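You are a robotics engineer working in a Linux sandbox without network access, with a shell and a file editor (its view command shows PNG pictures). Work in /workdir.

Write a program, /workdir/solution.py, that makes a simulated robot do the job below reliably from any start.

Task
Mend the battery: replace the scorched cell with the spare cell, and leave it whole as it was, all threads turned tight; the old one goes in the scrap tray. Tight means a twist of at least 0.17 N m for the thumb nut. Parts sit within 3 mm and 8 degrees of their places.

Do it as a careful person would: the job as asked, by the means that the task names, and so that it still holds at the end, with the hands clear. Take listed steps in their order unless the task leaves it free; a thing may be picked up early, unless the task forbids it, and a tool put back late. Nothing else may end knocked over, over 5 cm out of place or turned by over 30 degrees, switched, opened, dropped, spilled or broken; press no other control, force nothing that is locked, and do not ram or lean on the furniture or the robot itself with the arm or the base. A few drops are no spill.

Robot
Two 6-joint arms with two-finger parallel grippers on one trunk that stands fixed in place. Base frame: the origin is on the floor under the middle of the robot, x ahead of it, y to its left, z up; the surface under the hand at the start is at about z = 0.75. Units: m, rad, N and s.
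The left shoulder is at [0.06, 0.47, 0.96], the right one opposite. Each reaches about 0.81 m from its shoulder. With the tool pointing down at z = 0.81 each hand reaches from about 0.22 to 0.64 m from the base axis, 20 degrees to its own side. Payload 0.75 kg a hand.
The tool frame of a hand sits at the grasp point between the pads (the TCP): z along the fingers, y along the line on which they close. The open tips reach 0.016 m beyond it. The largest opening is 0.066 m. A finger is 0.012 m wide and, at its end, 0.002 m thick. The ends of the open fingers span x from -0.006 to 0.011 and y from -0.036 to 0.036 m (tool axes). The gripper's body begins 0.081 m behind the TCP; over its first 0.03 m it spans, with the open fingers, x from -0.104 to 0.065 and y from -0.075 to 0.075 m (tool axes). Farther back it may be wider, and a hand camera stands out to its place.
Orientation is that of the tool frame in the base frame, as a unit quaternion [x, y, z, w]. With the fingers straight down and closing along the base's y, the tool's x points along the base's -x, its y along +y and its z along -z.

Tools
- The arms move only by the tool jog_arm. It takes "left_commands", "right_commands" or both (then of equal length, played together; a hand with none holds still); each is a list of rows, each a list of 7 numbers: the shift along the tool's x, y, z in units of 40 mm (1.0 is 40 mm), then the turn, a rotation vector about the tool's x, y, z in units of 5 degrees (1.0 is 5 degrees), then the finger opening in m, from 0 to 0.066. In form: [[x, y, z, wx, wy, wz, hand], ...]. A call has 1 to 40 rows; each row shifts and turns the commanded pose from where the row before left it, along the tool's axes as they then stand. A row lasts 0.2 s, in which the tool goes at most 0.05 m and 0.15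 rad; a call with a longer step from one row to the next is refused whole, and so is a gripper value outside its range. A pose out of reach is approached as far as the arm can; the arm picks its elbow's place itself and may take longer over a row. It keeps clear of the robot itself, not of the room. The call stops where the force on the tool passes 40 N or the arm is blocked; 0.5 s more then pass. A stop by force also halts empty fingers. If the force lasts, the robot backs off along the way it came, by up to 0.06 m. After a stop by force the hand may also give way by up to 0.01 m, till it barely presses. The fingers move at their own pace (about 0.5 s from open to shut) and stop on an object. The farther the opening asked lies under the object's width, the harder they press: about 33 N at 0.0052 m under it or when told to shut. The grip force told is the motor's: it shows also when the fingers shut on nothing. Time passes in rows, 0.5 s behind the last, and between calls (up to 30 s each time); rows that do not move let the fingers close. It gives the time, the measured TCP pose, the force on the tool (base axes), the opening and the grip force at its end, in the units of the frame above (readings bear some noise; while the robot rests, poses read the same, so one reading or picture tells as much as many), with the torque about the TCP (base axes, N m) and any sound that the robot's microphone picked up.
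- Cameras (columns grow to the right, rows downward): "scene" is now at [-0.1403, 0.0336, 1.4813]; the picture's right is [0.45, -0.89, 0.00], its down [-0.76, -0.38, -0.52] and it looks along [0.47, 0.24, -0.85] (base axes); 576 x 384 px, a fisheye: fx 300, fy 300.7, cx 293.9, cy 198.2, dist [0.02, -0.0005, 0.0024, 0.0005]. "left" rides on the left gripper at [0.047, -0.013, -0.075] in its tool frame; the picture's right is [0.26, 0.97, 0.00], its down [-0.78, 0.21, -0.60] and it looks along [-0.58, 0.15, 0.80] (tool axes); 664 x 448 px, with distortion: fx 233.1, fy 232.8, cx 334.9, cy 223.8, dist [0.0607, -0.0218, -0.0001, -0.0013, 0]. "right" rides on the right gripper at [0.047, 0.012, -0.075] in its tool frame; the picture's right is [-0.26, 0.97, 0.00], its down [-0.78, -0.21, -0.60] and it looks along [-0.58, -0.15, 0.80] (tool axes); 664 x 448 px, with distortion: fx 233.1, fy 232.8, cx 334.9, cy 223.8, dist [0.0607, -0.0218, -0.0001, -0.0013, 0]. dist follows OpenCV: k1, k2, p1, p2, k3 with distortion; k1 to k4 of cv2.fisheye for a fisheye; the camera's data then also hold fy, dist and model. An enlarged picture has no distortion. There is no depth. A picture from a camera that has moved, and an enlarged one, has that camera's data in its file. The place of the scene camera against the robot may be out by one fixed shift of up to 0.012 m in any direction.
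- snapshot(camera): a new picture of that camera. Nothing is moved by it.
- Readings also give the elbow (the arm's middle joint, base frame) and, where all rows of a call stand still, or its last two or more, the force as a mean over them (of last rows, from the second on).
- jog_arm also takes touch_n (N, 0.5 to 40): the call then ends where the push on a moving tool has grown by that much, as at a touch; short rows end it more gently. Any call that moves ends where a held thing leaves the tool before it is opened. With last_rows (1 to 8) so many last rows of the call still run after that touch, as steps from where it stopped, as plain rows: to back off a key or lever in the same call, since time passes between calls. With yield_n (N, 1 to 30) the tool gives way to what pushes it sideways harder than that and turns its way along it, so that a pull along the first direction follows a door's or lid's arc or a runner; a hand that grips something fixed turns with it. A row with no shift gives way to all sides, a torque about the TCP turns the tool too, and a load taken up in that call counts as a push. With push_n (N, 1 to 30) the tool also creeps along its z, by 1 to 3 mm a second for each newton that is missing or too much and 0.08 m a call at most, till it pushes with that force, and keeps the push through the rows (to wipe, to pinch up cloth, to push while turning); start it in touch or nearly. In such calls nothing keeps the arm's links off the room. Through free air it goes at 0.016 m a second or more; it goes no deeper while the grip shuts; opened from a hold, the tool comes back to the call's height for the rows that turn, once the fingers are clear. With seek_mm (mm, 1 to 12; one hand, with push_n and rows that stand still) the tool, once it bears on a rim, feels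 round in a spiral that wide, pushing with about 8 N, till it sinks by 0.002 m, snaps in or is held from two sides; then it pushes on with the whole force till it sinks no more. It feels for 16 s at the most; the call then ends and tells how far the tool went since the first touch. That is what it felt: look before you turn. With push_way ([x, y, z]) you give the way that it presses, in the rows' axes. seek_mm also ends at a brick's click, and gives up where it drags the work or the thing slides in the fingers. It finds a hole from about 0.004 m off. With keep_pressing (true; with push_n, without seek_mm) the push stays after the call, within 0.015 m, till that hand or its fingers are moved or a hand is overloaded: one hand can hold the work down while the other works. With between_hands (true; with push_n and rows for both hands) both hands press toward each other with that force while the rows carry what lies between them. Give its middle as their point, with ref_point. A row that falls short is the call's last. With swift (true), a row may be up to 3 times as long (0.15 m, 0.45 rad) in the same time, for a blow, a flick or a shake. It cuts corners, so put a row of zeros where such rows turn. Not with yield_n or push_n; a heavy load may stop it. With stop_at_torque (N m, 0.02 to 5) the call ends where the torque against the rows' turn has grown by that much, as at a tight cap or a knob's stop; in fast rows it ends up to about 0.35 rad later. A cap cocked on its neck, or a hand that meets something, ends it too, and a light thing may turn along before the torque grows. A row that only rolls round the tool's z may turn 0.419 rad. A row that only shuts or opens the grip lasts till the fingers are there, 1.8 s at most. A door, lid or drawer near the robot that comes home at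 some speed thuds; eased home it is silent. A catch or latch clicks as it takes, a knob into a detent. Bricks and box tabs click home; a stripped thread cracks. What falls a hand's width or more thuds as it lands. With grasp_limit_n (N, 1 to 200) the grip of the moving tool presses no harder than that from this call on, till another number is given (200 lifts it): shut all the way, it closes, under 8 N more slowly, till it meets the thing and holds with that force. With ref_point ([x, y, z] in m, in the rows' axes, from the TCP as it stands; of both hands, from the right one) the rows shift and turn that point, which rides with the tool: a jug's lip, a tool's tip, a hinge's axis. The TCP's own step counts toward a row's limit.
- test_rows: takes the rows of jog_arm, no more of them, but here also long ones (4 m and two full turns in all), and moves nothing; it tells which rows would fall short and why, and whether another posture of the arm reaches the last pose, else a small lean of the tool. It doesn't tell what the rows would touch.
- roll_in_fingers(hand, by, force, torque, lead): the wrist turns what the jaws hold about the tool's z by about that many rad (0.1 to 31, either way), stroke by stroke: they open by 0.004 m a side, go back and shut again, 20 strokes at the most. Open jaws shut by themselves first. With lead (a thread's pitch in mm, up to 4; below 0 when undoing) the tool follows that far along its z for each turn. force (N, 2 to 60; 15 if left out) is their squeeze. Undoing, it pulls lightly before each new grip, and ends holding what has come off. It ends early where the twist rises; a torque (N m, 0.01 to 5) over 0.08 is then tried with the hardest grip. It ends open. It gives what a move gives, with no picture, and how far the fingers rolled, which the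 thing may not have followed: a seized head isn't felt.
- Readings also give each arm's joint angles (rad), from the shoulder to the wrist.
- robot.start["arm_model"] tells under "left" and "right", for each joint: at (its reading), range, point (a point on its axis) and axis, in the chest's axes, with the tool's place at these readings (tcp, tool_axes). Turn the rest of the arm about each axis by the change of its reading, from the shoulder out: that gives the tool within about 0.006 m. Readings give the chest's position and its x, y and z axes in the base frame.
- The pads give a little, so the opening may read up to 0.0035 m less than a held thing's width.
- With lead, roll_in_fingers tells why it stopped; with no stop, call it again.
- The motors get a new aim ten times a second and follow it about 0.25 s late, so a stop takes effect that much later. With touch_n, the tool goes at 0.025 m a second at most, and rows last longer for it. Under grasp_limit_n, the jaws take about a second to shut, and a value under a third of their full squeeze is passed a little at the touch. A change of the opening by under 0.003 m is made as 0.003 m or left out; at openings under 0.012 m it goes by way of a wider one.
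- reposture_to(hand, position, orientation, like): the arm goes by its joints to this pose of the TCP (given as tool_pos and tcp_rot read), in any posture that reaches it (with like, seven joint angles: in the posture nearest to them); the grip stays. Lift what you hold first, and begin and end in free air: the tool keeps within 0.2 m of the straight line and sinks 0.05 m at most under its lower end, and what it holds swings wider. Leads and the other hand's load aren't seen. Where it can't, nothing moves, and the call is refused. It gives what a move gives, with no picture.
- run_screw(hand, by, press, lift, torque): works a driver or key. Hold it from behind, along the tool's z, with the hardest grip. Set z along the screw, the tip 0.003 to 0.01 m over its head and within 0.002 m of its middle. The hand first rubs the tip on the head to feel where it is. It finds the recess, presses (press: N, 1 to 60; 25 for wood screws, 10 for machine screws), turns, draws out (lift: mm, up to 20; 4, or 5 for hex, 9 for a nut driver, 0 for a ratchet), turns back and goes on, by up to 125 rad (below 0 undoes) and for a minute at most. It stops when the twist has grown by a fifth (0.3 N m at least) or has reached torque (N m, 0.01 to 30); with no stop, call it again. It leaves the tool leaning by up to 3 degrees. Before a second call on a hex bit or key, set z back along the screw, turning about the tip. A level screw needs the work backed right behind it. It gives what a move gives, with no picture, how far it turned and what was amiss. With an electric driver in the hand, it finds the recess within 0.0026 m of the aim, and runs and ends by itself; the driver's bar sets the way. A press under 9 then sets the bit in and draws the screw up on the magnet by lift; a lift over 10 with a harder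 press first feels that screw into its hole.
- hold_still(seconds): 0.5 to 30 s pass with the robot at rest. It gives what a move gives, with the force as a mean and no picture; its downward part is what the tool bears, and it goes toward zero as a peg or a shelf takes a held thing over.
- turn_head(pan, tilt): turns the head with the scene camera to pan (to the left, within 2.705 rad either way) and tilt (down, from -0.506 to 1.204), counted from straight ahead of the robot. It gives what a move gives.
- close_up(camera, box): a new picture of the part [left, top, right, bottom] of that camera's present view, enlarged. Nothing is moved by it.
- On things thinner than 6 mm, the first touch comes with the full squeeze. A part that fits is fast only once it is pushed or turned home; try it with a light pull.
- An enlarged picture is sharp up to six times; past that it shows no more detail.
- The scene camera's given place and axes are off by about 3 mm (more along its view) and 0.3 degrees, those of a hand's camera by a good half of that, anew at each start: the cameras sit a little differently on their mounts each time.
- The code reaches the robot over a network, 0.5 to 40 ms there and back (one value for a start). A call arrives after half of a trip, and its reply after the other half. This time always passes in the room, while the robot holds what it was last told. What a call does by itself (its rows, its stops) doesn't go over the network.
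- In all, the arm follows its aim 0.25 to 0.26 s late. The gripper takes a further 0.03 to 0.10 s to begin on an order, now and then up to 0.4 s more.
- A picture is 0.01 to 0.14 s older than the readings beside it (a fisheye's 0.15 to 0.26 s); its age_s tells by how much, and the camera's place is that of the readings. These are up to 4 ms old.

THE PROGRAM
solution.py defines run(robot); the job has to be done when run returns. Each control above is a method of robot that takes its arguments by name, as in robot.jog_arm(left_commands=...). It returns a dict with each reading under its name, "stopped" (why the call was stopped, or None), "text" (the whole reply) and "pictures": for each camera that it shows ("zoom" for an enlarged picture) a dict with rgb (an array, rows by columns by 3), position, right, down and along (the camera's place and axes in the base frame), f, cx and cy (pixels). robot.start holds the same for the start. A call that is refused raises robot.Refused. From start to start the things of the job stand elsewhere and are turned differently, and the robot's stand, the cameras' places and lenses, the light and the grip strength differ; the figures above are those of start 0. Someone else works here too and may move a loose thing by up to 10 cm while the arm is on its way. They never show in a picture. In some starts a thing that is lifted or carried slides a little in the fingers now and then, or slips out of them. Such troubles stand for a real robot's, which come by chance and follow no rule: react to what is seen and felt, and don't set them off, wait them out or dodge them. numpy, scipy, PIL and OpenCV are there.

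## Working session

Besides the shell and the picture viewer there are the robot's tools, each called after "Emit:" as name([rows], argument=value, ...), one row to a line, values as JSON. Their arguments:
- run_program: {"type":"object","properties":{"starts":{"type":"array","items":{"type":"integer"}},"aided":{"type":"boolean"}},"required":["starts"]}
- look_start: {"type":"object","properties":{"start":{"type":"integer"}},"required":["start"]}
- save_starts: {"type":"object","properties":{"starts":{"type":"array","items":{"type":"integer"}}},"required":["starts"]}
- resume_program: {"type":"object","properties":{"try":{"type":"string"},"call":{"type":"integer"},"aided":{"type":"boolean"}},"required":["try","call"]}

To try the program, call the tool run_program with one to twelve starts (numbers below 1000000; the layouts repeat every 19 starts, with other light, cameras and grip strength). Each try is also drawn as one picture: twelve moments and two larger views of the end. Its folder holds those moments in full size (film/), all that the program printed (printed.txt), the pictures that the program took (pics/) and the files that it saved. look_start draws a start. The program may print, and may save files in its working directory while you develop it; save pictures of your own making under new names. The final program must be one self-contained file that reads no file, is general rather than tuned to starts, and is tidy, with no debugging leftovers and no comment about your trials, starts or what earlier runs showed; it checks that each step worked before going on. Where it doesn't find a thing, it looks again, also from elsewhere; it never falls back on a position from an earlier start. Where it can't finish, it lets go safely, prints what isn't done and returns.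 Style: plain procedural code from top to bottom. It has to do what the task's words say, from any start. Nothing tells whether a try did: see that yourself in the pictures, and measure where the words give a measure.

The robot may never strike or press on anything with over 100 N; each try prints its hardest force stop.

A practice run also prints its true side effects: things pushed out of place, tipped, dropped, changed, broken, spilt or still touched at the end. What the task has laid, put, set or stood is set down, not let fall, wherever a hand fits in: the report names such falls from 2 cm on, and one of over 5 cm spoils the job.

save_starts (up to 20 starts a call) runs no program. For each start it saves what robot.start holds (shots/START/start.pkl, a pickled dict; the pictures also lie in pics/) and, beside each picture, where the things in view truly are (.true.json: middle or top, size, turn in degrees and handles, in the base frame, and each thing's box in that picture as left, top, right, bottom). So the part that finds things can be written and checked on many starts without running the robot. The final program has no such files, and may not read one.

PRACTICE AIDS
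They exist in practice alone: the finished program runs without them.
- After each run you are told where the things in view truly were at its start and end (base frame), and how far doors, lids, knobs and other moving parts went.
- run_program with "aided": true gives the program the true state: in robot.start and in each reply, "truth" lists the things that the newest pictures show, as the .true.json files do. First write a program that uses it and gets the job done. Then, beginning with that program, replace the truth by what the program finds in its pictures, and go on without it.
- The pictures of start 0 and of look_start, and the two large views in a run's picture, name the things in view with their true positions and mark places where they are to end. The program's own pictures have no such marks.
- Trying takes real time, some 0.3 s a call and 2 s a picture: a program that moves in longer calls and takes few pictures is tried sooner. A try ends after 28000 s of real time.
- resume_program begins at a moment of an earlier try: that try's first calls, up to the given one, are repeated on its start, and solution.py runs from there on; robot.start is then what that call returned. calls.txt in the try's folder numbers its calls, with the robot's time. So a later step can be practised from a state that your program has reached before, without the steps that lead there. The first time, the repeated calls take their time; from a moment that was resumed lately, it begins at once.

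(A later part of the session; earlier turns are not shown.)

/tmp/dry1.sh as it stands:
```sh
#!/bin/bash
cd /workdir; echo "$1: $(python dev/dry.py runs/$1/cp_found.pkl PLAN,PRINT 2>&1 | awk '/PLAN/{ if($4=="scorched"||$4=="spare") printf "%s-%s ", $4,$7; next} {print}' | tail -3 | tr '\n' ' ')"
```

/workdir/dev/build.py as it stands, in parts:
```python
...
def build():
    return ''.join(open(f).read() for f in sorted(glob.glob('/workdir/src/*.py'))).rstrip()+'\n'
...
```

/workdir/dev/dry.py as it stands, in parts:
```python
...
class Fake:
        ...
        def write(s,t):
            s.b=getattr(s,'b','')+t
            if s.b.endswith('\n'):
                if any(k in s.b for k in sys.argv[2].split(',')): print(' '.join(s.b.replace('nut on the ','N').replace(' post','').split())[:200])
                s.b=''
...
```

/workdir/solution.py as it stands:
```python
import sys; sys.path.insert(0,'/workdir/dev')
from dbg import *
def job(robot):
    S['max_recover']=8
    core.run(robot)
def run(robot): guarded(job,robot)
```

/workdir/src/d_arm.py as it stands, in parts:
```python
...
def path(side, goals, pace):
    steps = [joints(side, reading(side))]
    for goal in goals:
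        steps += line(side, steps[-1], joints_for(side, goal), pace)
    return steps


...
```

```bash
cd /workdir && cat src/g_survey.py src/h_plan.py
```

```text
# ---------------------------------------------------------------- finding the things

# The colour by which each kind of thing is sought, the height at which it shows, and its area there (mm2).
SIGNS = {"mat": ("teal", MAT_TOP, (15000, 80000)), "holder": ("blue", 0.81, (2500, 30000)),
         "tray": ("red", 0.77, (5000, 20000)), "lid": ("blue", 0.765, (3000, 14000)),
         "nut": ("black", 0.765, None), "cell": (None, 0.762, (150, 2500))}


def ground(p, skip=()):
    """The point under or over p on which a thing would come to rest."""
    names = [name for name in things() if name not in skip and family(name)[-1] not in SIDES]
    return A([p[0], p[1], max(TABLE_TOP, 2 - cast(names, A([p[0], p[1], 2]), A([-UP]))[0][0])])


def supports(view, X, height):
    """The points on which a thing may rest if the picture shows it at X, so high over them."""
    eye = camera_pose(view)[:3, 3]

    def under(level):
        return eye + (X - eye) * (level + height - eye[2]) / (X - eye)[2] - height * UP

    tops = [(ground(under(level))[2], level) for level in np.arange(TABLE_TOP, 0.86, 0.003)]
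    return [under(top) for top in sorted({round(top, 3) for top, level in tops if abs(top - level) < 0.008})]


def resting(p, direction=0.0, height=0.0, lean=0.0):
    return pose(p + height * MM * UP, about_z(direction) @ about_y(lean))


def standing(p, lean=0.0):
    return resting(p, 0, CELL_LENGTH / 2, lean)


def lying(p, direction):
    return resting(p, direction, CELL_RADIUS, np.pi / 2)


def guesses(name, view, middle, direction):
    """The poses in which a thing might make a patch with this middle and direction."""
    kind = WORLD[name]["kind"]
    both = (direction, direction + np.pi)
    if kind == "cell":
        return ([standing(p, lean) for p in supports(view, middle, 0.028) for lean in (0, np.pi)]
                + [lying(p, way) for p in supports(view, middle, 0.009) for way in both])
    if kind == "nut":
        return [resting(p + 0.008 * about_z(way)[:, 0]) for p in supports(view, middle, 0.009) for way in YAWS[::6]]
    if kind == "mat":
        return [pose(middle, about_z(way + np.pi / 2)) for way in both]
    if kind == "tray":
        return [resting(ground(middle), direction)]
    # The pack and its lid face about the way that they faced before, at first the robot.
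    before = heading(WORLD[name].get("last", pose())[:3, 0])
    facing = max(A(both) + np.pi / 2, key=lambda way: np.cos(way - before))
    return [resting(p, facing) for p in (supports(view, middle, 0.01) if kind == "lid" else [ground(middle)])]


def detail(view, name, X):
    """The picture, enlarged round X if the thing that is sought there is small."""
    return close_up(view["node"], X, 0.07) if WORLD[name]["kind"] in SMALL else view


def inside_another(name):
    middle = at(name)[:3, 3] + 0.006 * UP
    return WORLD[name]["kind"] in SMALL and distance(A([middle]), [name, "room for the lid"])[0] < 0.003


def search(view, name):
    """Tries the patches in a picture that might be the thing. Tells whether one is."""
    colour, height, areas = SIGNS[WORLD[name]["kind"]]
    colour = colour or WORLD[name]["shape"][0]["colour"]
    found = patches(view, colour, height, areas) if areas else []
    if colour in ("black", "brown"):
        found += dark_spots(view, height)
    if "last" in WORLD[name]:
        found.sort(key=lambda patch: np.linalg.norm(patch[0][:2] - WORLD[name]["last"][:2, 3]))
    for middle, direction in found[:8]:
        poses = guesses(name, view, middle, direction)
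        if poses and best_guess(detail(view, name, middle), name, poses) > 30 and not inside_another(name):
            return True
        place(name, NOWHERE)
    return False


def overview():
    for side in SIDES:
        park(side)
    picture("scene")
    return close_up("scene", carry(at("mat"), [0, 0.11, 0]), 0.37)


def look_over(side, x, y):
    """Looks down from high over a point of the mat, if that hand gets there."""
    point = carry(at("mat"), [x, y, 0.2])
    T = min((tool(point, yaw, tilt) for yaw in YAWS for tilt in (0, -30 * DEG)), key=lambda T: strain(side, T))
    if crowding(side, T, OPEN) == np.inf:
        return False
    park(OTHER[side])
    travel(side, T)
    return shown(look(side, {}, reaches=FAR)["mat"])


def outlooks():
    """Pictures of the work place, each from another side."""
    yield overview()
    for side in SIDES:
        for x, y in ((-0.05, 0), (0.1, 0), (-0.05, 0.25), (0.1, 0.25)):
            if not load(side) and look_over(side, x, y):
                yield NOW[side + " view"]


def lose(name):
    if at(name)[2, 3] < 2:
        WORLD[name]["last"] = at(name)
    WORLD[name]["on"] = None
    place(name, NOWHERE)


def in_its_seat(view, name):
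    """Whether a thing that has a seat in the pack is there."""
    if WORLD[name]["seat"] is None:
        return False
    view = detail(view, name, (at("holder") @ WORLD[name]["seat"])[:3, 3])
    fit([view], riders("holder"), {"holder": ON_A_SURFACE}, NEAR)
    WORLD[name]["on"] = "holder"
    T = at("holder") @ WORLD[name]["seat"]
    if not best_guess(view, name, [T, above(T, 0.005)], NEAR):
        lose(name)
    return bool(WORLD[name]["on"])


def find(name, first_view):
    lose(name)
    if not any(in_its_seat(view, name) or search(view, name) for view in chain([first_view], outlooks())):
        raise RuntimeError(f"the {name} was not found")


def map_free_space(view):
    """Notes for each point of the plan how far the bare mat or the bare table reaches round it."""
    rgb, X = from_above(view, MAT_TOP)
    out = (np.abs(carry(inv(at("mat")), X))[..., :2] - MAT[0]["half"][:2]).max(-1)
    mat = (colour_maps(np.maximum(rgb, 0))[..., COLOURS.index("teal")] > 0.5) & (out < 0)
    shade = rgb / np.median(rgb[(out > 0.01) & (out < 0.04)], 0)
    table = (np.ptp(shade, axis=-1) < 0.12) & (np.abs(shade.mean(-1) - 1) < 0.25) & (out > 0) & (out < 0.2)
    NOW["free"] = PLAN_STEP * sum(cv2.distanceTransform(np.uint8(bare), cv2.DIST_L2, 5) for bare in (mat, table))


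def stays(view, name):
    """Whether the scene camera shows a thing about where the model has it. If not quite, the model follows."""
    was = at(name)
    if was[2, 3] > 2:
        return False
    WORLD[name]["last"] = was
    there = best_guess(detail(view, name, was[:3, 3]), name, [was], NEAR)
    if there and np.abs(carry(at(name), outline(name)) - carry(was, outline(name))).max() < 0.005:
        place(name, was)
    return there


def survey():
    """Checks that the loose things are where they were, and searches for those that are not."""
    view = overview()
    lost = [name for name in things() if not WORLD[name]["on"] and not stays(view, name)]
    for name in lost:
        WORLD[name]["fallen"] = WORLD[name]["kind"] in WIDTH
        find(name, view)
    if "holder" in lost:
        NOW["home"] = at("holder")
    map_free_space(view)


def add(name, kind, shape, on=None, seat=None):
    WORLD[name] = dict(kind=kind, shape=shape, on=on, seat=seat, T=at(on) @ seat if on else NOWHERE,
                       fallen=False, failed=[])


def in_pack(y, z, lean=0.0):
    return pose(A([0, y, z]) * MM, about_y(lean))


def in_slot(k):
    """A cell in a slot, from the red post on; plus and minus point up by turns, as the labels say."""
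    return in_pack(SLOTS[k], SLOT_FLOOR + CELL_LENGTH / 2, np.pi * (k % 2))


def begin(robot):
    """Takes both hands up and aside, out of the scene camera's way."""
    NOW.update(robot.start, robot=robot, setbacks=0)
    WORLD["platform"] = dict(T=pose(), solid=PLATFORM)
    for side in SIDES:
        WORLD[side] = dict(T=reading(side))
        ARMS[side] = dict(aim=reading(side), gap=OPEN, mount=None, seen={},
                          offsets=np.zeros(6), error=np.zeros(6), bias=np.zeros(6))
    for side in SIDES:
        high = pose([*at(side)[:2, 3], parked(side)[2, 3]], at(side)[:3, :3])
        move(side, drawn_in(side, high), parked(side))


def find_all():
    add("mat", "mat", MAT)
    for pan in (0.0, 0.5, -0.5):
        note(NOW["robot"].turn_head(pan=pan, tilt=0.95))
        WORLD.pop("scene", None)
        if search(picture("scene"), "mat"):
            break
    else:
        raise RuntimeError("the mat was not found")
    view = overview()
    fit([view], ["mat"], {"mat": ON_A_SURFACE, "scene": SCENE_SPREAD})
    WORLD["surroundings"] = dict(T=at("mat"), solid=SURROUNDINGS)
    add("holder", "holder", HOLDER)
    for k, name in enumerate(CELLS):
        add(name, "cell", cell_shape(), "holder", in_slot(k))
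    add("board", "lid", BOARD, "holder", in_pack(0, POST_TOP))
    add("cover", "cover", COVER, "board", in_pack(0, 2))
    for name, y in NUTS.items():
        add(name, "nut", NUT, "holder", in_pack(y, COVER_TOP))
    add("tray", "tray", TRAY)
    add("spare cell", "cell", cell_shape())
    for name in ("holder", "tray", "spare cell"):
        find(name, view)
    map_free_space(view)
    NOW["home"] = at("holder")
    for side, y in (("left", 0.12), ("right", -0.03)):
        if not any(look_over(side, x, y) for x in (-0.05, -0.1, 0.0)):
            raise RuntimeError(f"the {side} hand's camera does not find the mat")


# ---------------------------------------------------------------- planning how to move a thing

# Width of each kind of thing where it is held, and the opening with which the fingers go round it.
WIDTH = {"nut": 0.0245, "lid": 0.0254, "cell": 0.018}
OPENING = {"nut": 0.04, "lid": 0.042, "cell": 0.033}
PAD = (2.5, 0, 12)
LINE_OF_SIGHT = (-0.455, 0.89)  # x and z from a hand's camera to its pads; a cell held that way hides its own foot
NUT_TILTS = np.array([0, -15, -20, -25, -30, -35]) * DEG


def nut_hand(T, yaw, tilt):
    return tool(carry(T, [0, 0, 9.5 * MM]), yaw, tilt, PAD if tilt else (0, 0, 11))


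def turning_room(name, T):
    """The side, the lean of its hand and the range of yaws with which a nut at T is best turned."""
    options = []
    for side in SIDES:
        yaws = heading(T[:3, 3] - SHOULDER[side]) + np.arange(-162, 163, 6) * DEG
        for tilt in NUT_TILTS:
            free = [crowding(side, nut_hand(T, yaw, tilt), OPENING["nut"], [name]) < np.inf for yaw in yaws]
            steps = np.diff(np.r_[0, free, 0])
            for first, end in zip(np.flatnonzero(steps > 0), np.flatnonzero(steps < 0)):
                options.append((yaws[end - 1] - yaws[first] + 2 * tilt, side, tilt, yaws[first], yaws[end - 1]))
    if not options or max(options)[0] < -20 * DEG:
        raise Mishap(f"no hand has room to turn the {name}")
    return max(options)[1:]


def hands(name, T, in_the_pack):
    """The poses of a hand that holds a thing at T, each with a label for how the thing then sits in it."""
    kind, axis = WORLD[name]["kind"], T[:3, 2]
    if kind == "nut":
        return [(tilt, nut_hand(T, yaw, tilt)) for tilt in NUT_TILTS for yaw in YAWS]
    if kind == "lid":
        return [((yaw, tilt), T @ tool(A([0, 0, 17.5 * MM]), yaw * DEG, tilt * DEG, PAD))
                for yaw in (0, 180) for tilt in (-30, -20, -10, 0, 10, 20)]
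    found = []
    for tilt in (np.arange(-30, 31, 10) if in_the_pack else np.arange(-80, 51, 10)) * DEG:
        for yaw in YAWS if abs(axis[2]) > 0.7 else heading(axis) + A([0, np.pi]):
            x, _, z = axis @ tool(T[:3, 3], yaw, tilt)[:3, :3]
            point = T[:3, 3] - np.clip(8 * z, -1, 1) * 0.016 * axis
            if abs(A([x, z]) @ LINE_OF_SIGHT) < np.cos(15 * DEG):
                found.append((round(np.arctan2(x, z) / (10 * DEG)) % 36, tool(point, yaw, tilt, PAD)))
    return found


def ways(name, T, in_the_pack, wanted=None):
    """For each side and hold of a thing at T, the easiest pose of the hand that has room, and its cost."""
    if in_the_pack and WORLD[name]["kind"] == "nut":
        side, tilt, _, high = turning_room(name, T)
        return {(side, tilt): (0, nut_hand(T, high, tilt))} if wanted is None or (side, tilt) in wanted else {}
    options = [(strain(side, H), (side, hold), H) for hold, H in hands(name, T, in_the_pack) for side in SIDES
               if wanted is None or (side, hold) in wanted]
    found = {}
    for cost, way, H in sorted(options, key=lambda option: option[0]):
        best = found.get(way, [np.inf])[0]
        if cost + 0.4 < best:
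            cost += crowding(way[0], H, OPENING[WORLD[name]["kind"]], riders(name))
            if cost < best:
                found[way] = (cost, H)
    return found


def spots(name, rest, count):
    """Free places for a thing that rests as rest(point) says: the roomiest in each 3 cm square, and their costs."""
    X, size, block = outline(name), 60, 15
    R = rest(np.zeros(3))[:3, :3]
    foot = WORLD[name]["shape"][0]["points"] @ R.T
    kernel = np.zeros((2 * size + 1,) * 2, np.uint8)
    cv2.fillConvexPoly(kernel, cv2.convexHull(np.int32(np.round(foot[:, 1::-1] / PLAN_STEP) + size)), 1)
    clear = cv2.erode(NOW["free"], kernel)
    found = []
    for i in range(0, clear.shape[0], block):
        for j in range(0, clear.shape[1], block):
            part = clear[i:i + block, j:j + block]
            if part.max() > 0.006:
                p = ground(PLAN[i:i + block, j:j + block].reshape(-1, 2)[part.argmax()], set(things()) - {"mat"})
                T = rest(p)
                gap = min(part.max(), room(carry(above(T, 0.03), X), riders(name)),
                          distance(carry(T, X), riders(name) + ["mat"]).min())
                far = np.linalg.norm(T[:2, 3] - at(name)[:2, 3])
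                if gap > 0.005:
                    found.append(("mat", T, 0.015 / gap + 4 * far + (p[2] < MAT_TOP - MM)))
    return sorted(found, key=lambda spot: spot[2])[:count]


def aside(name, laid_too=False):
    """Places to put a thing down for a while. A cell stands there, on either end, or may also be laid."""
    if WORLD[name]["kind"] != "cell":
        return spots(name, lambda p: resting(p, heading(at(name)[:3, 0])), 80)
    found = spots(name, standing, 60) + spots(name, lambda p: standing(p, np.pi), 60)
    for direction in YAWS[::3] if laid_too else []:
        found += spots(name, lambda p: lying(p, direction), 20)
    return found


def cheapest(name, stops, wanted=None):
    """For each way to hold a thing, the easiest of the stops: the cost, the hand's pose there and the stop."""
    best = {}
    for base, T, extra in stops:
        for way, (cost, H) in ways(name, T, base == "holder", wanted).items():
            if cost + extra < best.get(way, [np.inf])[0]:
                best[way] = (cost + extra, H, base, T)
    return best


def plan(name, goals):
    """The next leg on the easiest route to one of the goals (each what it rests on, a pose and a cost).

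    Gives the side and hold, the hand's pose on the thing, what that is to rest on, its pose seen from there,
    and whether that is a goal."""
    on = WORLD[name]["on"]
    here = {WORLD[name]["way"]: (0, at(on))} if on in SIDES else ways(name, at(name), on == "holder")
    stops = goals
    for relays in range(3):
        legs = cheapest(name, stops, here)
        if legs:
            break
        onward = cheapest(name, stops)
        stops = [(base, T, extra + min(costs)) for base, T, extra in aside(name, relays > 0)
                 if (costs := [cost + onward[way][0] for way, (cost, _) in ways(name, T, False, onward).items()])]
    else:
        raise Mishap(f"no hand has a way to move the {name}")
    way = min(legs, key=lambda way: here[way][0] + legs[way][0] + WORLD[name]["failed"].count(way))
    _, H, base, T = legs[way]
    hold = inv(at(name)) @ here[way][1]
    if WORLD[name]["kind"] != "lid":
        T = T @ pose(R=about_z(heading((inv(T) @ H @ inv(hold))[:3, 0])))
    return way, hold, base, inv(at(base)) @ T, not relays
```

```bash
cd /workdir && cat src/i_handle.py src/j_nuts.py src/k_job.py
```

```text
# ---------------------------------------------------------------- taking and setting down

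# For each kind of thing and its seat in the pack: how deep it goes in, how closely it is aimed,
# and how far beside and above the seat it may seem to be once it is down.
FITS = {"nut": A([0.3, 0.8, 1.2, 2]) * MM, "lid": A([STUD_TOP - POST_TOP, 1, 6, 3]) * MM,
        "cell": A([SLOT_TOP - SLOT_FLOOR, 0.6, 6, 6]) * MM}


def check(side, name, reaches=NEAR, zoom=(), free=None):
    """Measures a thing and the hand anew by the hand's camera, and makes sure that the thing is there."""
    tally = look(side, {name: free or spread(name)}, zoom, reaches)
    if not shown(np.sum([tally[other] for other in riders(name)], 0)):
        if WORLD[name]["on"] == "holder" and NOW["setbacks"] > 1:
            lose(name)
        raise Mishap(f"the {name} is not where it was thought to be")
    return tally


def check_all(side, name, reaches):
    """Checks a thing, and that none of the loose things in view has been moved."""
    tally = check(side, name, reaches)
    for other in things():
        found, sought = np.sum([tally[rider] for rider in riders(other)], 0)
        if not WORLD[other]["on"] and sought > 40 and found < 0.3 * sought and NOW["setbacks"] < 3:
            raise Mishap(f"the {other} has been moved")


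def feet(name):
    """The points of a thing that have to meet their places."""
    if WORLD[name]["kind"] == "lid":
        return carry(at(name), A([[0, y, 8] for y in POSTS]) * MM)
    lower = -round(at(name)[2, 2]) * 26 if WORLD[name]["kind"] == "cell" else 0
    return carry(at(name), [[0, 0, lower * MM]])


def reach(side, name, hold):
    """Brings the open fingers round a thing; hold is the hand's pose on it."""
    gap, over = OPENING[WORLD[name]["kind"]], above(at(name) @ hold, 0.04)
    park(OTHER[side])
    ARMS[side]["gap"] = OPEN if crowding(side, over, OPEN, riders(name)) < np.inf else gap
    travel(side, over)
    check_all(side, name, FAR)
    ARMS[side]["gap"] = gap
    for _ in range(3):
        move(side, above(at(name) @ hold, 0.035))
        check(side, name)
        if np.linalg.norm(between(at(side), at(name) @ hold)[:2]) < 0.003:
            break
    if room(carry(above(at(name) @ hold, 0.003), np.r_[BODY_SKIN, fingers(gap)]), riders(name)) < 0.5 * MM:
        raise Mishap(f"the {side} hand has no room round the {name}")
    move(side, above(at(name) @ hold, 0.03), at(name) @ hold, pace=0.008)
    check(side, name, CLOSE, [at(name)[:3, 3]])
    settle(side, at(name) @ hold)
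    rest(side)


def holding(side, name):
    return ARMS[side]["gap"] == 0 and -0.004 < NOW[side + "_finger_gap"] - WIDTH[WORLD[name]["kind"]] < 0.002


def grasp(side, name):
    grip(side, 0)
    if not holding(side, name):
        raise Mishap(f"the {side} hand did not get hold of the {name}")


def check_held(side, name, reaches=NEAR, zoom=()):
    if not holding(side, name):
        raise Mishap(f"the {name} slipped out")
    check(side, name, reaches, zoom, STILL_IN_HAND if reaches == CLOSE else IN_HAND)


def lift(way, name):
    WORLD[name].update(on=way[0], way=way, fallen=False)
    middle = (inv(at(way[0])) @ at(name))[1, 3]
    place(name, nudge(at(name), np.r_[-middle * at(way[0])[:3, 1], 0, 0, 0]))
    move(way[0], above(at(way[0]), 0.04), pace=0.008, touching=True)
    check_held(way[0], name, zoom=feet(name))


def set_down(side, name, base, seat):
    """Lowers a held thing till it rests; seat is its pose there, seen from the base."""
    def hand(height):
        return above(at(base) @ seat, height) @ inv(at(name)) @ at(side)

    def beside():
        return np.linalg.norm((carry(at(base) @ seat @ inv(at(name)), feet(name)) - feet(name))[:, :2], axis=1).max()

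    def height():
        return (at(name) - at(base) @ seat)[2, 3]

    kind = WORLD[name]["kind"]
    depth, aim, slack, low = FITS[kind] if base == "holder" else (0, 3 * MM, 8 * MM, 9 * MM)
    travel(side, hand(depth + 0.02))
    check_all(side, name, NEAR)
    check_held(side, name, zoom=feet(name))
    for _ in range(12):
        for _ in range(3):
            for _ in range(5):
                move(side, hand(depth + 0.004), pace=0.01)
                if beside() < aim and height() > depth + 0.0015:
                    break
            check_held(side, name, CLOSE, feet(name))
            if beside() < 1.3 * aim:
                break
        for level in [*np.arange(depth - 0.005, 0.003, -0.01), -0.002]:
            move(side, hand(level), pace=0.004, touching=True)
            if height() > level + 0.004:
                break
        rest(side, 0.002)
        check_held(side, name, CLOSE, feet(name))
        if depth and kind != "lid" and abs(height() - depth) < 0.005:
            # It stands on the slot's rim or on the stud, which tells its distance better than a picture does.
            ray = feet(name)[0] - camera_pose(NOW[side + " view"])[:3, 3]
            place(name, nudge(at(name), np.r_[ray * (depth - height()) / ray[2], 0, 0, 0]))
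        if height() < low and beside() < slack or depth and kind == "nut" and not comes_off(side, name):
            return
        move(side, above(at(side), depth + 0.007 - height()), pace=0.008, touching=True)
    raise Mishap(f"the {name} does not go down into its place")


def release(side, name):
    """Lets go of a thing and makes sure that it stays."""
    seat = inv(at("holder")) @ at(name)
    grip(side, OPENING[WORLD[name]["kind"]])
    move(side, above(at(side), 0.04), pace=0.01)
    check(side, name, FAR if spread(name) == LYING else NEAR, [at(name)[:3, 3]])
    if WORLD[name]["on"]:
        risen = (at(name) - at("holder") @ seat)[2, 3]
        place(name, at("holder") @ seat)
        if risen > 2.5 * MM:
            raise Mishap(f"the {name} is not down in its place")


def bring(name, goals):
    """Takes a thing to one of its goals, from hand to hand by way of the mat where it must.

    It rests there in the end, and the hand that still holds it is given."""
    for _ in range(5):
        way, hold, base, seat, last = plan(name, goals())
        side = way[0]
        WORLD[name]["failed"].append(way)
        if WORLD[name]["on"] != side:
            reach(side, name, hold)
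            grasp(side, name)
            lift(way, name)
        set_down(side, name, base, seat)
        WORLD[name]["failed"].pop()
        WORLD[name]["on"] = base if base == "holder" else None
        place(name, at(base) @ seat)
        if last:
            return side
        release(side, name)
    raise Mishap(f"the {name} did not get to its place")


# ---------------------------------------------------------------- turning the nuts

THREAD, PITCH = 5.1 * MM, 1 * MM
TIGHT = 0.3  # N m as the wrist reads it: the 0.17 asked for, the wrist's own friction, and a margin
NOTCH, FIRM_NOTCHES = 5 * DEG, 7  # that reading is rough, so the hand goes on till its fingers slip round the nut
ON_THE_STUD = [3, 3, 3, 2, 2, 0.01]
DANGLING = [3, 3, 3, 1, 1, 1]


def sweep(side, name, tilt, first, last, step=0.41, **options):
    """Takes the hand round the nut from one yaw to another. Tells whether it got there."""
    if not tilt:
        return roll(side, last - first, step, **options)
    yaws = np.linspace(first, last, int(abs(last - first) / min(step, 0.12)) + 2)[1:]
    holds = ARMS[side]["gap"] == 0
    # Going round in a cone tends to walk the pack away, so the hand leans back to where the nut belongs.
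    back = (NOW["home"] @ inv(at("holder")) @ at(name) - at(name))[:2, 3]
    T = nudge(at(name), np.r_[holds * np.clip(0.15 * back, -1.5 * MM, 1.5 * MM), 0, 0, 0, 0])
    return move(side, *[nut_hand(T, yaw, tilt) for yaw in yaws], touching=holds, **options)


def on_its_stud(name, height):
    return at("holder") @ in_pack(NUTS[name], COVER_TOP + height / MM)


def off_its_seat(name):
    """How far a nut is beside its stud's axis, and how high over the cover."""
    x, y, z = carry(inv(on_its_stud(name, 0)), at(name)[:3, 3])
    return np.hypot(x, y), z


def take_anew(side, name, tilt, first, last):
    """Lets go of the nut, goes back round it and grips it again."""
    grip(side, OPENING["nut"])
    sweep(side, name, tilt, first, last)
    check(side, name, CLOSE, [at(name)[:3, 3]])
    place(name, on_its_stud(name, off_its_seat(name)[1]))
    T = nut_hand(at(name), last, tilt)
    if tilt or np.any(np.abs(between(at(side), T)) > np.repeat([1.5 * MM, 3 * DEG], 3)):
        settle(side, T, across=1)
        rest(side)
    grasp(side, name)


def comes_off(side, name):
    """Draws lightly at the held nut. Tells whether it leaves the stud, rather than take the pack along."""
    start, pack = at(side), at("holder")
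    WORLD[name]["on"] = side
    move(side, above(start, 0.008), pace=0.004, touching=True)
    best_guess(dict(picture(side), close=True), "holder", [pack, at(side) @ inv(start) @ pack], NEAR, DANGLING)
    off = off_its_seat(name)[1] > THREAD + 2.5 * MM
    place("holder", pack)
    if not off:
        move(side, start, touching=True)
        WORLD[name]["on"] = "holder"
    return off


def unscrew(name):
    """Turns a nut off its thread and lifts it."""
    side, tilt, low, high = turning_room(name, at(name))
    rise = (high - low) / (2 * np.pi) * PITCH
    reach(side, name, inv(at(name)) @ nut_hand(at(name), low, tilt))
    grasp(side, name)
    for risen in np.arange(off_its_seat(name)[1] + rise, 2 * THREAD, rise):
        sweep(side, name, tilt, low, high)
        place(name, on_its_stud(name, min(off_its_seat(name)[1] + rise, THREAD)))
        if tilt or risen > THREAD - PITCH:
            check(side, name, NEAR, [at(name)[:3, 3]], ON_THE_STUD)
            if (risen > THREAD + 0.4 * PITCH or off_its_seat(name)[0] > 1.5 * MM) and comes_off(side, name):
                return lift((side, tilt), name)
            place(name, on_its_stud(name, min(off_its_seat(name)[1], THREAD)))
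        take_anew(side, name, tilt, high, low)
    raise Mishap(f"the {name} does not come off")


def twist(side, tilt):
    """The torque with which the hand tightens."""
    return -(NOW[side + "_wrist_torque"] @ reading(side)[:3, 2]) / np.cos(tilt)


def yaw_of(side, near):
    """The hand's yaw, within half a turn of near."""
    return near + heading(about_z(-near) @ np.cross(at(side)[:3, 1], UP))


def tighten(side, name):
    """Turns a nut that the hand holds on its stud down and tight."""
    _, tilt, low, high = turning_room(name, at(name))
    yaw, firm = yaw_of(side, (low + high) / 2), 0
    for _ in range(int(2 * THREAD / PITCH * 2 * np.pi / (high - low))):
        height, fall = off_its_seat(name)[1], (yaw - low) / (2 * np.pi) * PITCH
        step = 0.41 if height - fall > 1.2 * PITCH else 0.14
        free = sweep(side, name, tilt, yaw, low, step, stop_at_torque=0.13)
        yaw = low if free else yaw_of(side, (low + high) / 2)
        place(name, on_its_stud(name, max(height - fall, 0)))
        while not free and yaw > low and firm < FIRM_NOTCHES:
            sweep(side, name, tilt, yaw, yaw - NOTCH)
            yaw -= NOTCH
            if firm or twist(side, tilt) > TIGHT:
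                firm += 1
        if firm == FIRM_NOTCHES:
            break
        if height > THREAD - 0.5 * PITCH:
            check(side, name, NEAR, [at(name)[:3, 3]], ON_THE_STUD)
            if off_its_seat(name)[0] > 1.5 * MM and comes_off(side, name):
                lift((side, tilt), name)
                raise Mishap(f"the {name} did not take the thread")
            place(name, on_its_stud(name, off_its_seat(name)[1]))
        take_anew(side, name, tilt, yaw, high)
        yaw = high
    place(name, on_its_stud(name, 0))
    release(side, name)
    if firm < FIRM_NOTCHES:
        raise Mishap(f"the {name} did not get tight")


# ---------------------------------------------------------------- the job

def put_aside(name):
    if WORLD[name]["on"] or WORLD[name]["fallen"]:
        release(bring(name, lambda: aside(name)), name)


def keep_room_for_the_lid():
    seat = plan("board", aside("board"))[3]
    WORLD["room for the lid"] = dict(T=at("mat") @ seat, solid=[prism("any", 25, 105, 0, 10)])


def take_off(nut):
    if WORLD[nut]["on"] == "holder":
        unscrew(nut)
    put_aside(nut)


def take_off_the_lid():
    WORLD.pop("room for the lid", None)
    put_aside("board")


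def greenness(view, name):
    """How green the side of a cell in the pack is that faces the camera."""
    middle = at(name)[:3, 3]
    facing = heading(camera_pose(view)[:3, 3] - middle)
    X = [middle + about_z(facing + a) @ [CELL_RADIUS * MM, 0, z * MM] for a in (-0.5, 0, 0.5) for z in range(4, 22, 2)]
    rgb = cv2.remap(view["rgb"], np.float32([project(view, A(X))]), None, cv2.INTER_LINEAR)[0]
    return np.median((rgb[:, 1] - rgb[:, 0]) / (rgb.sum(1) + 30))


def find_scorched():
    """Names the cell that is not green like the others."""
    for view in outlooks():
        view = close_up(view["node"], at("holder")[:3, 3] + 0.05 * UP, 0.11)
        (least, name), (next_least, _) = sorted((greenness(view, name), name) for name in CELLS)[:2]
        if next_least > 0.08 and least < 0.3 * next_least:
            WORLD["scorched cell"] = dict(WORLD.pop(name), shape=cell_shape(scorched=True))
            WORLD["spare cell"]["seat"] = WORLD["scorched cell"]["seat"]
            return
    raise RuntimeError("no cell looks scorched")


def in_the_tray():
    return [("tray", lying(carry(at("tray"), [x, 0, 0.004]), heading(at("tray")[:3, 0]) + way * DEG), 10 * abs(x))
            for x in (-0.015, 0, 0.015) for way in (-25, 0, 25, 155, 180, 205)]


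def scrap_the_old_cell():
    name = "scorched cell"
    if WORLD[name]["on"] or np.any(np.abs(carry(inv(at("tray")), at(name)[:3, 3])) > [0.055, 0.035, 0.022]):
        release(bring(name, in_the_tray), name)
    del WORLD[name]


def put_in(name):
    release(bring(name, lambda: [("holder", at("holder") @ WORLD[name]["seat"], 0)]), name)


def put_on(nut):
    if WORLD[nut]["on"] == "holder":
        side, tilt, _, high = turning_room(nut, at(nut))
        reach(side, nut, inv(at(nut)) @ nut_hand(at(nut), high, tilt))
        grasp(side, nut)
    else:
        side = bring(nut, lambda: [("holder", on_its_stud(nut, THREAD), 0)])
    tighten(side, nut)


def take_hands_clear():
    for side in SIDES:
        for name in load(side):
            put_aside(name)
        park(side)


STEPS = [("find a place for the lid", keep_room_for_the_lid, [])]
STEPS += [(f"take off the {nut}", take_off, [nut]) for nut in NUTS]
STEPS += [("take off the lid", take_off_the_lid, []), ("find the scorched cell", find_scorched, []),
          ("lay the scorched cell in the tray", scrap_the_old_cell, []), ("put in the spare cell", put_in, ["spare cell"]),
          ("put the lid on", put_in, ["board"])]
STEPS += [(f"put on and tighten the {nut}", put_on, [nut]) for nut in reversed(NUTS)]


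def find_in_hand(side, name):
    """Measures a thing anew that may have slid or swung in the fingers."""
    was, pads = at(name), at(side) @ pose(A(PAD) * MM)
    poses = [pads @ pose(R=about_y(swing * DEG)) @ inv(pads) @ was @ pose([0, 0, slide * MM])
             for swing in range(-36, 37, 12) for slide in (-8, 0, 8)]
    if not best_guess(dict(picture(side), close=True), name, poses):
        place(name, was)


def recover():
    """Opens the hands that carry nothing, and looks where the things are now."""
    for side in SIDES:
        for name in load(side):
            if holding(side, name):
                find_in_hand(side, name)
            else:
                lose(name)
        if ARMS[side]["gap"] == 0 and not load(side):
            grip(side, min(NOW[side + "_finger_gap"] + 0.015, OPEN))
    survey()


def persist(step, arguments):
    """Does a step, and after a mishap takes it up again from where the things are then."""
    for setbacks in range(6):
        NOW["setbacks"] = setbacks
        try:
            if setbacks:
                recover()
            return step(*arguments)
        except Mishap as mishap:
            print(f"Trouble: {mishap}.")
    raise RuntimeError("it went wrong too often")


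def run(robot):
    to_do = list(STEPS)
    try:
        begin(robot)
        find_all()
        while to_do:
            persist(*to_do[0][1:])
            to_do.pop(0)
    except (RuntimeError, Mishap, robot.Refused) as reason:
        print(f"Gave up, as {reason}. Not done: {'; '.join(step[0] for step in to_do)}.")
    try:
        persist(take_hands_clear, [])
    except (RuntimeError, robot.Refused) as reason:
        print(f"The hands are not clear, as {reason}.")
```

```bash
cd /workdir && export OMP_NUM_THREADS=1 && cat dev/build.py && cat dev/dbg.py | head -150 && (time /tmp/dry1.sh 028_start44) 2>&1 | tail -5
```

```text
import glob
def build():
    return ''.join(open(f).read() for f in sorted(glob.glob('/workdir/src/*.py'))).rstrip()+'\n'
if __name__=='__main__':
    open('/workdir/dev/core.py','w').write(build())
"""Development wrapper: logging, overlays, truth comparison, checkpoints."""
import os, sys, pickle, time, traceback
import numpy as np, cv2
sys.path.insert(0,'/workdir/dev')
import build, types
core=types.ModuleType('core'); SRC=build.build()
open('core_used.py','w').write(SRC) if 'runs' in os.getcwd() else None
exec(compile(SRC,'core_used.py','exec'),core.__dict__)
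globals().update({k:v for k,v in core.__dict__.items() if not k.startswith('__')})
np.set_printoptions(precision=1,suppress=True,linewidth=220)
U=np.repeat([MM,DEG],3)
S=dict(calls=0,pic=0,depth=0,truth={},out=None,t0=time.time())
def log(*a):
    if S['out'] is None: S['out']=open('out.txt','a')
    print('%4d %6.1f'%(S['calls'],NOW.get('time',0))+'  '*S['depth'],*a,file=S['out'],flush=True)
class Spy:
    def __init__(s,r): s.r=r; s.start=r.start; s.Refused=r.Refused
    def __getattr__(s,n):
        f=getattr(s.r,n)
        def g(**k):
            r=f(**k); S['calls']+=1
            for t in r.get('truth') or []: S['truth'][t['name']+('' if t['name'] not in('thumb nut','lithium cell') else str(round(t['centre'][1],2)))]=t
            if r.get('truth'): S['last_truth']=r['truth']
            if 'seek_mm' in k: log('SEEK',r['text'][:420].replace('\n',' / '))
            if r.get('stopped'): log('STOPPED',n,r['stopped'])
            snd=[l for l in r['text'].split('\n') if 'sound' in l.lower() or 'heard' in l.lower()]
            if snd: log('SOUND',snd)
            return r
        return g
def overlay(view,scale=1):
    im=cv2.resize(np.clip(view['rgb'],0,255).astype(np.uint8),None,fx=scale,fy=scale,interpolation=cv2.INTER_CUBIC)
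    if 'lines' not in view: return im
    l=view['lines']; u=l['u']+(l['miss']*l['grain'])[:,None]*l['n']
    for p,f,m in zip(u,l['found'],l['miss']):
        c=(0,255,0) if f and abs(m)<2 else (255,160,0) if f else (255,0,255)
        cv2.circle(im,tuple(np.round(((p+0.5)*scale-0.5)*16).astype(int).tolist()),12,c,-1,cv2.LINE_AA,4)
    return im
def poses(): return {k:dict({j:x for j,x in v.items() if j not in('shape','T')},T=v['T'].copy(),on=v.get('on'),kind=v.get('kind'),col=v['shape'][0]['colour'] if v.get('shape') else None) for k,v in WORLD.items()}
def keep(views,tag=''):
    os.makedirs('ov',exist_ok=True); n=S['pic']; S['pic']+=1
    for i,v in enumerate(views):
        cv2.imwrite('ov/%03d_%d.jpg'%(n,i),overlay(v)[...,::-1],[cv2.IMWRITE_JPEG_QUALITY,88])
    vs=[dict({k:x for k,x in v.items() if k not in('lines','free')},rgb=cv2.imencode('.png',np.clip(v['rgb']+0.5,0,255).astype(np.uint8))[1]) for v in views]
    pickle.dump(dict(views=vs,world=poses(),before=S.get('before'),tag=tag,now={k:v for k,v in NOW.items() if k.startswith(('left_','right_'))},truth=S.get('last_truth')),open('ov/%03d.pkl'%n,'wb'))
    return n
def wrap(name,before=None,after=None):
    f=getattr(core,name)
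    def g(*a,**k):
        ctx=before(*a,**k) if before else None
        S['depth']+=1
        try: r=f(*a,**k)
        finally: S['depth']-=1
        if after: after(r,ctx,*a,**k)
        return r
    setattr(core,name,g); globals()[name]=g
def desc(T):
    z=T[:3,2]; return '(%.1f %.1f %.1f | z-axis az %.0f pol %.1f, x az %.1f)'%(*(T[:3,3]/MM),heading(z)/DEG,np.arccos(np.clip(z[2],-1,1))/DEG,heading(T[:3,0])/DEG)
def hdesc(side,T):
    return '(%.1f %.1f %.1f yaw %.0f lean %.0f q %s)'%(*(T[:3,3]/MM),heading(np.cross(T[:3,1],UP))/DEG,np.arcsin(np.clip(T[2,0],-1,1))/DEG,np.round(joints_for(side,T)/DEG).astype(int))
def short(n): return n.replace('nut on the ','N').replace(' post','').replace(' cell','')
def fit_after(r,ctx,views,*a,**k):
    S['views']=views
    if len(a)>2 and len(a[2])>1: S.setdefault('tried',[]).append(np.sum(list(r.values()),0))
wrap('fit',None,fit_after)
def look_before(side,*a,**k):
    S['before']=poses(); return S['before']
def rel(W,n): return inv(W[W[n]['on']]['T'])@W[n]['T'] if W[n]['on'] else W[n]['T']
def look_after(r,ctx,side,free=None,*a,**k):
    n=keep(S['views'],side); W=poses()
    D={m:between(rel(ctx,m),rel(W,m))/U for m in things()}
    ch=' '.join('%s%s'%(short(m),np.round(d,1)) for m,d in D.items() if np.abs(d).max()>0.5)
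    log('look#%d'%n,side,'d',np.round(between(ctx[side]['T'],at(side))/U,1),ch,'|',' '.join('%s %d/%d'%(short(m),*c) for m,c in r.items() if c[1]>3))
wrap('look',look_before,look_after)
def bg_after(r,ctx,view,name,*a,**k):
    views=[view]
    c=core.fit(views,riders(name),{name:[1e-3]*6},(3,)) if r else {}
    log('guess#%d'%keep(views,name),name,bool(r),desc(at(name)),' '.join('%s %d/%d'%(short(m),*x) for m,x in c.items()),'TRIED',*['%d/%d'%tuple(x) for x in ctx])
def bg_before(*a,**k): S['tried']=[]; return S['tried']
wrap('best_guess',bg_before,bg_after)
def state(side):
    return 'F %s Tz %.2f gap %.1f'%(A(NOW[side+'_contact_force']),A(NOW[side+'_wrist_torque'])@reading(side)[:3,2],NOW[side+'_finger_gap']/MM)
wrap('move',None,lambda r,c,side,*g,**k: log('move',side,len(g),'miss',between(g[-1],at(side))/U,state(side),k or ''))
wrap('travel',lambda side,g:log('travel',side,hdesc(side,g)))
wrap('grip',None,lambda r,c,side,gap: log('grip',side,gap,state(side)))
wrap('plan',lambda *a:time.process_time(),lambda r,c,name,goals: log('PLAN',name,len(goals),r[0][0],'from',hdesc(r[0][0],at(name)@r[1]),'to',r[2],hdesc(r[0][0],at(r[2])@r[3]@r[1]),r[4],'cpu %.1f'%(time.process_time()-c)))
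def checkpoint(tag):
    st=dict(world=poses(),kinds={k:(v.get('kind'),v['shape'][0]['colour'] if v.get('shape') else None) for k,v in WORLD.items()},arms=ARMS,calls=S['calls'],
            now={k:v for k,v in NOW.items() if k not in('robot','pictures','text','truth')})
    pickle.dump(st,open('cp_%s.pkl'%tag,'wb')); log('CHECKPOINT',tag,'calls',S['calls'])
def restore(path,robot=None):
    st=pickle.load(open(path,'rb')); ARMS.update(st['arms']); NOW.update(st['now']); S['calls']=st['calls']
    set_world(st['world'],st['kinds'])
    if robot: NOW['robot']=robot; note(robot.start)
def set_world(W,kinds=None):
    WORLD.clear()
    for k,v in W.items():
        WORLD[k]=dict(v); kind,col=kinds[k] if kinds else (v['kind'],v['col']) if 'kind' in v else ({'board':'lid'}.get(k,'nut' if 'nut' in k else 'cell' if 'cell' in k else k if k in('mat','holder','cover','tray') else None),'green')
        if kind: WORLD[k].update(kind=kind,shape=core.cell_shape(col in('black','brown')) if kind=='cell' else getattr(core,{'lid':'BOARD'}.get(kind,kind.upper())))
        if k=='surroundings': WORLD[k]['solid']=core.SURROUNDINGS
        if kind: WORLD[k].setdefault('failed',[]); WORLD[k].setdefault('fallen',False)
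        if kind and S.get('seats',True):
            WORLD[k]['seat']=core.in_pack(0,POST_TOP) if k=='board' else core.in_pack(NUTS[k],COVER_TOP) if k in NUTS else core.in_slot(2) if k=='scorched cell' or k=='spare cell' and CELLS[2] not in W else core.in_slot(CELLS.index(k)) if k in CELLS else None
    WORLD['platform']=dict(T=pose(),solid=core.PLATFORM); NOW.setdefault('setbacks',0)
def load_views(path):
    d=pickle.load(open(path,'rb'))
    for v in d['views']:
        v.setdefault('close',d['tag'] in SIDES); v['rgb']=cv2.imdecode(v['rgb'],1).astype(np.float32)
        if v['node']!='scene': v['free']=beside_fingers(v,d['now'][v['node']+'_finger_gap'])
    return d
def guarded(f,robot):
    try: f(Spy(robot))
    except BaseException as e:
        log(traceback.format_exc()); print('EXC',repr(e)[:300])
    log('END real %.0f cpu %.0f'%(time.time()-S['t0'],time.process_time()))

def residuals(views,acc):
    """mean outward miss in mm per owner, piece, edge class"""
    first={}; n=0
    for name in things(): first[name]=n; n+=len(WORLD[name]['shape'])
    for v in views:
        l=v['lines']; eye=camera_pose(v)[:3,3]
        for i in np.flatnonzero(l['found']):
            name=l['owner'][i]; k=l['own'][i]-first[name]; pc=WORLD[name]['shape'][k]; p=l['local'][i]; R=at(name)[:3,:3]
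            X=carry(at(name),p); sc=np.linalg.norm(project(v,X+1e-4*l['across'][i])-project(v,X))/1e-4
            ac=l['across'][i]@R; d=p-pc['middle']; sg=np.sign(ac@d)
            m=-sg*l['miss'][i]*l['grain'][i]/sc/MM
            cls='s' if abs((l['along'][i]@R)[2])>0.5 else 't' if d[2]>0 else 'b'
            if pc['r']<pc['half'][:2].max()-1e-6 and cls!='s': j=np.argmax(np.abs(d[:2])-pc['half'][:2]); cls+='xy'[j]+('+' if d[j]>0 else '-')
            acc.setdefault((WORLD[name]['kind'],k,cls,COLOURS[l['before'][i] if sg>0 else l['after'][i]]+'/'+COLOURS[l['after'][i] if sg>0 else l['before'][i]]),[]).append((m,sg*ac[2],sc*MM))
def show_residuals(acc,kinds=None,least=8):
    for k in sorted(acc):
        a=A(acc[k])
        if len(a)>=least and (not kinds or k[0] in kinds): print(*k,'n',len(a),'out %.2f iqr %.2f zshare %.2f px/mm %.1f'%(np.median(a[:,0]),np.subtract(*np.percentile(a[:,0],[75,25])),a[:,1].mean(),a[:,2].mean()))
wrap('sweep',None,lambda r,c,side,name,tilt,a,b,*x,**k: log('sweep %.0f %.0f -> %.0f'%(tilt/DEG,a/DEG,b/DEG),'miss',between(core.nut_hand(at(name),b,tilt),at(side))/U,state(side),'h %.1f'%(core.off_its_seat(name)[1]/MM),'pack',desc(at('holder')),k or ''))
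wrap('turning_room',None,lambda r,c,name,T: log('ROOM',name,r[0],A(r[1:])/DEG))
for _n in ('reach','lift','set_down','release','unscrew','tighten','comes_off'): wrap(_n,lambda *a,_n=_n,**k: log(_n.upper(),*[x for x in a if isinstance(x,str)]))
def _persist(f):
    def g(step,args):
        log('STEP',step.__name__,*args); r=f(step,args); checkpoint(step.__name__+''.join('_'+short(a) for a in args)); return r
    return g
core.persist=_persist(core.persist)
core.print=lambda *a:(log('PRINT',*a),print(*a))
wrap('recover',lambda:log('RECOVER'))
def resume(robot,path,first):
    restore(path,None); NOW['robot']=robot
    for h in SIDES: ARMS[h].setdefault('offsets',np.zeros(6)); ARMS[h].setdefault('seen',{})
    NOW.setdefault('home',at('holder')); note(robot.start)
    core.begin=lambda r:None; core.find_all=lambda:None
    core.STEPS[:]=core.STEPS[first:]
def _count_recover():
028_start44: scorched-right scorched-left spare-right spare-right time 502.0999999999856 calls 287 cpu 24.741750077 

real	0m25.146s
user	0m24.726s
sys	0m0.088s
```

```bash
cd /workdir && cp -r src /tmp/src_033 && python -c "
import sys; sys.path.insert(0,'dev')
import build
open('solution.py','w').write(build.build())" && wc solution.py && python -m pyflakes solution.py 2>&1 | head; awk 'length>120' solution.py | wc -l; python -c "import solution; print(solution.run)"
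```

```text
 1652  9964 73181 solution.py
python3.13: No module named pyflakes
3
<function run at 0x7f0034f1c220>
```

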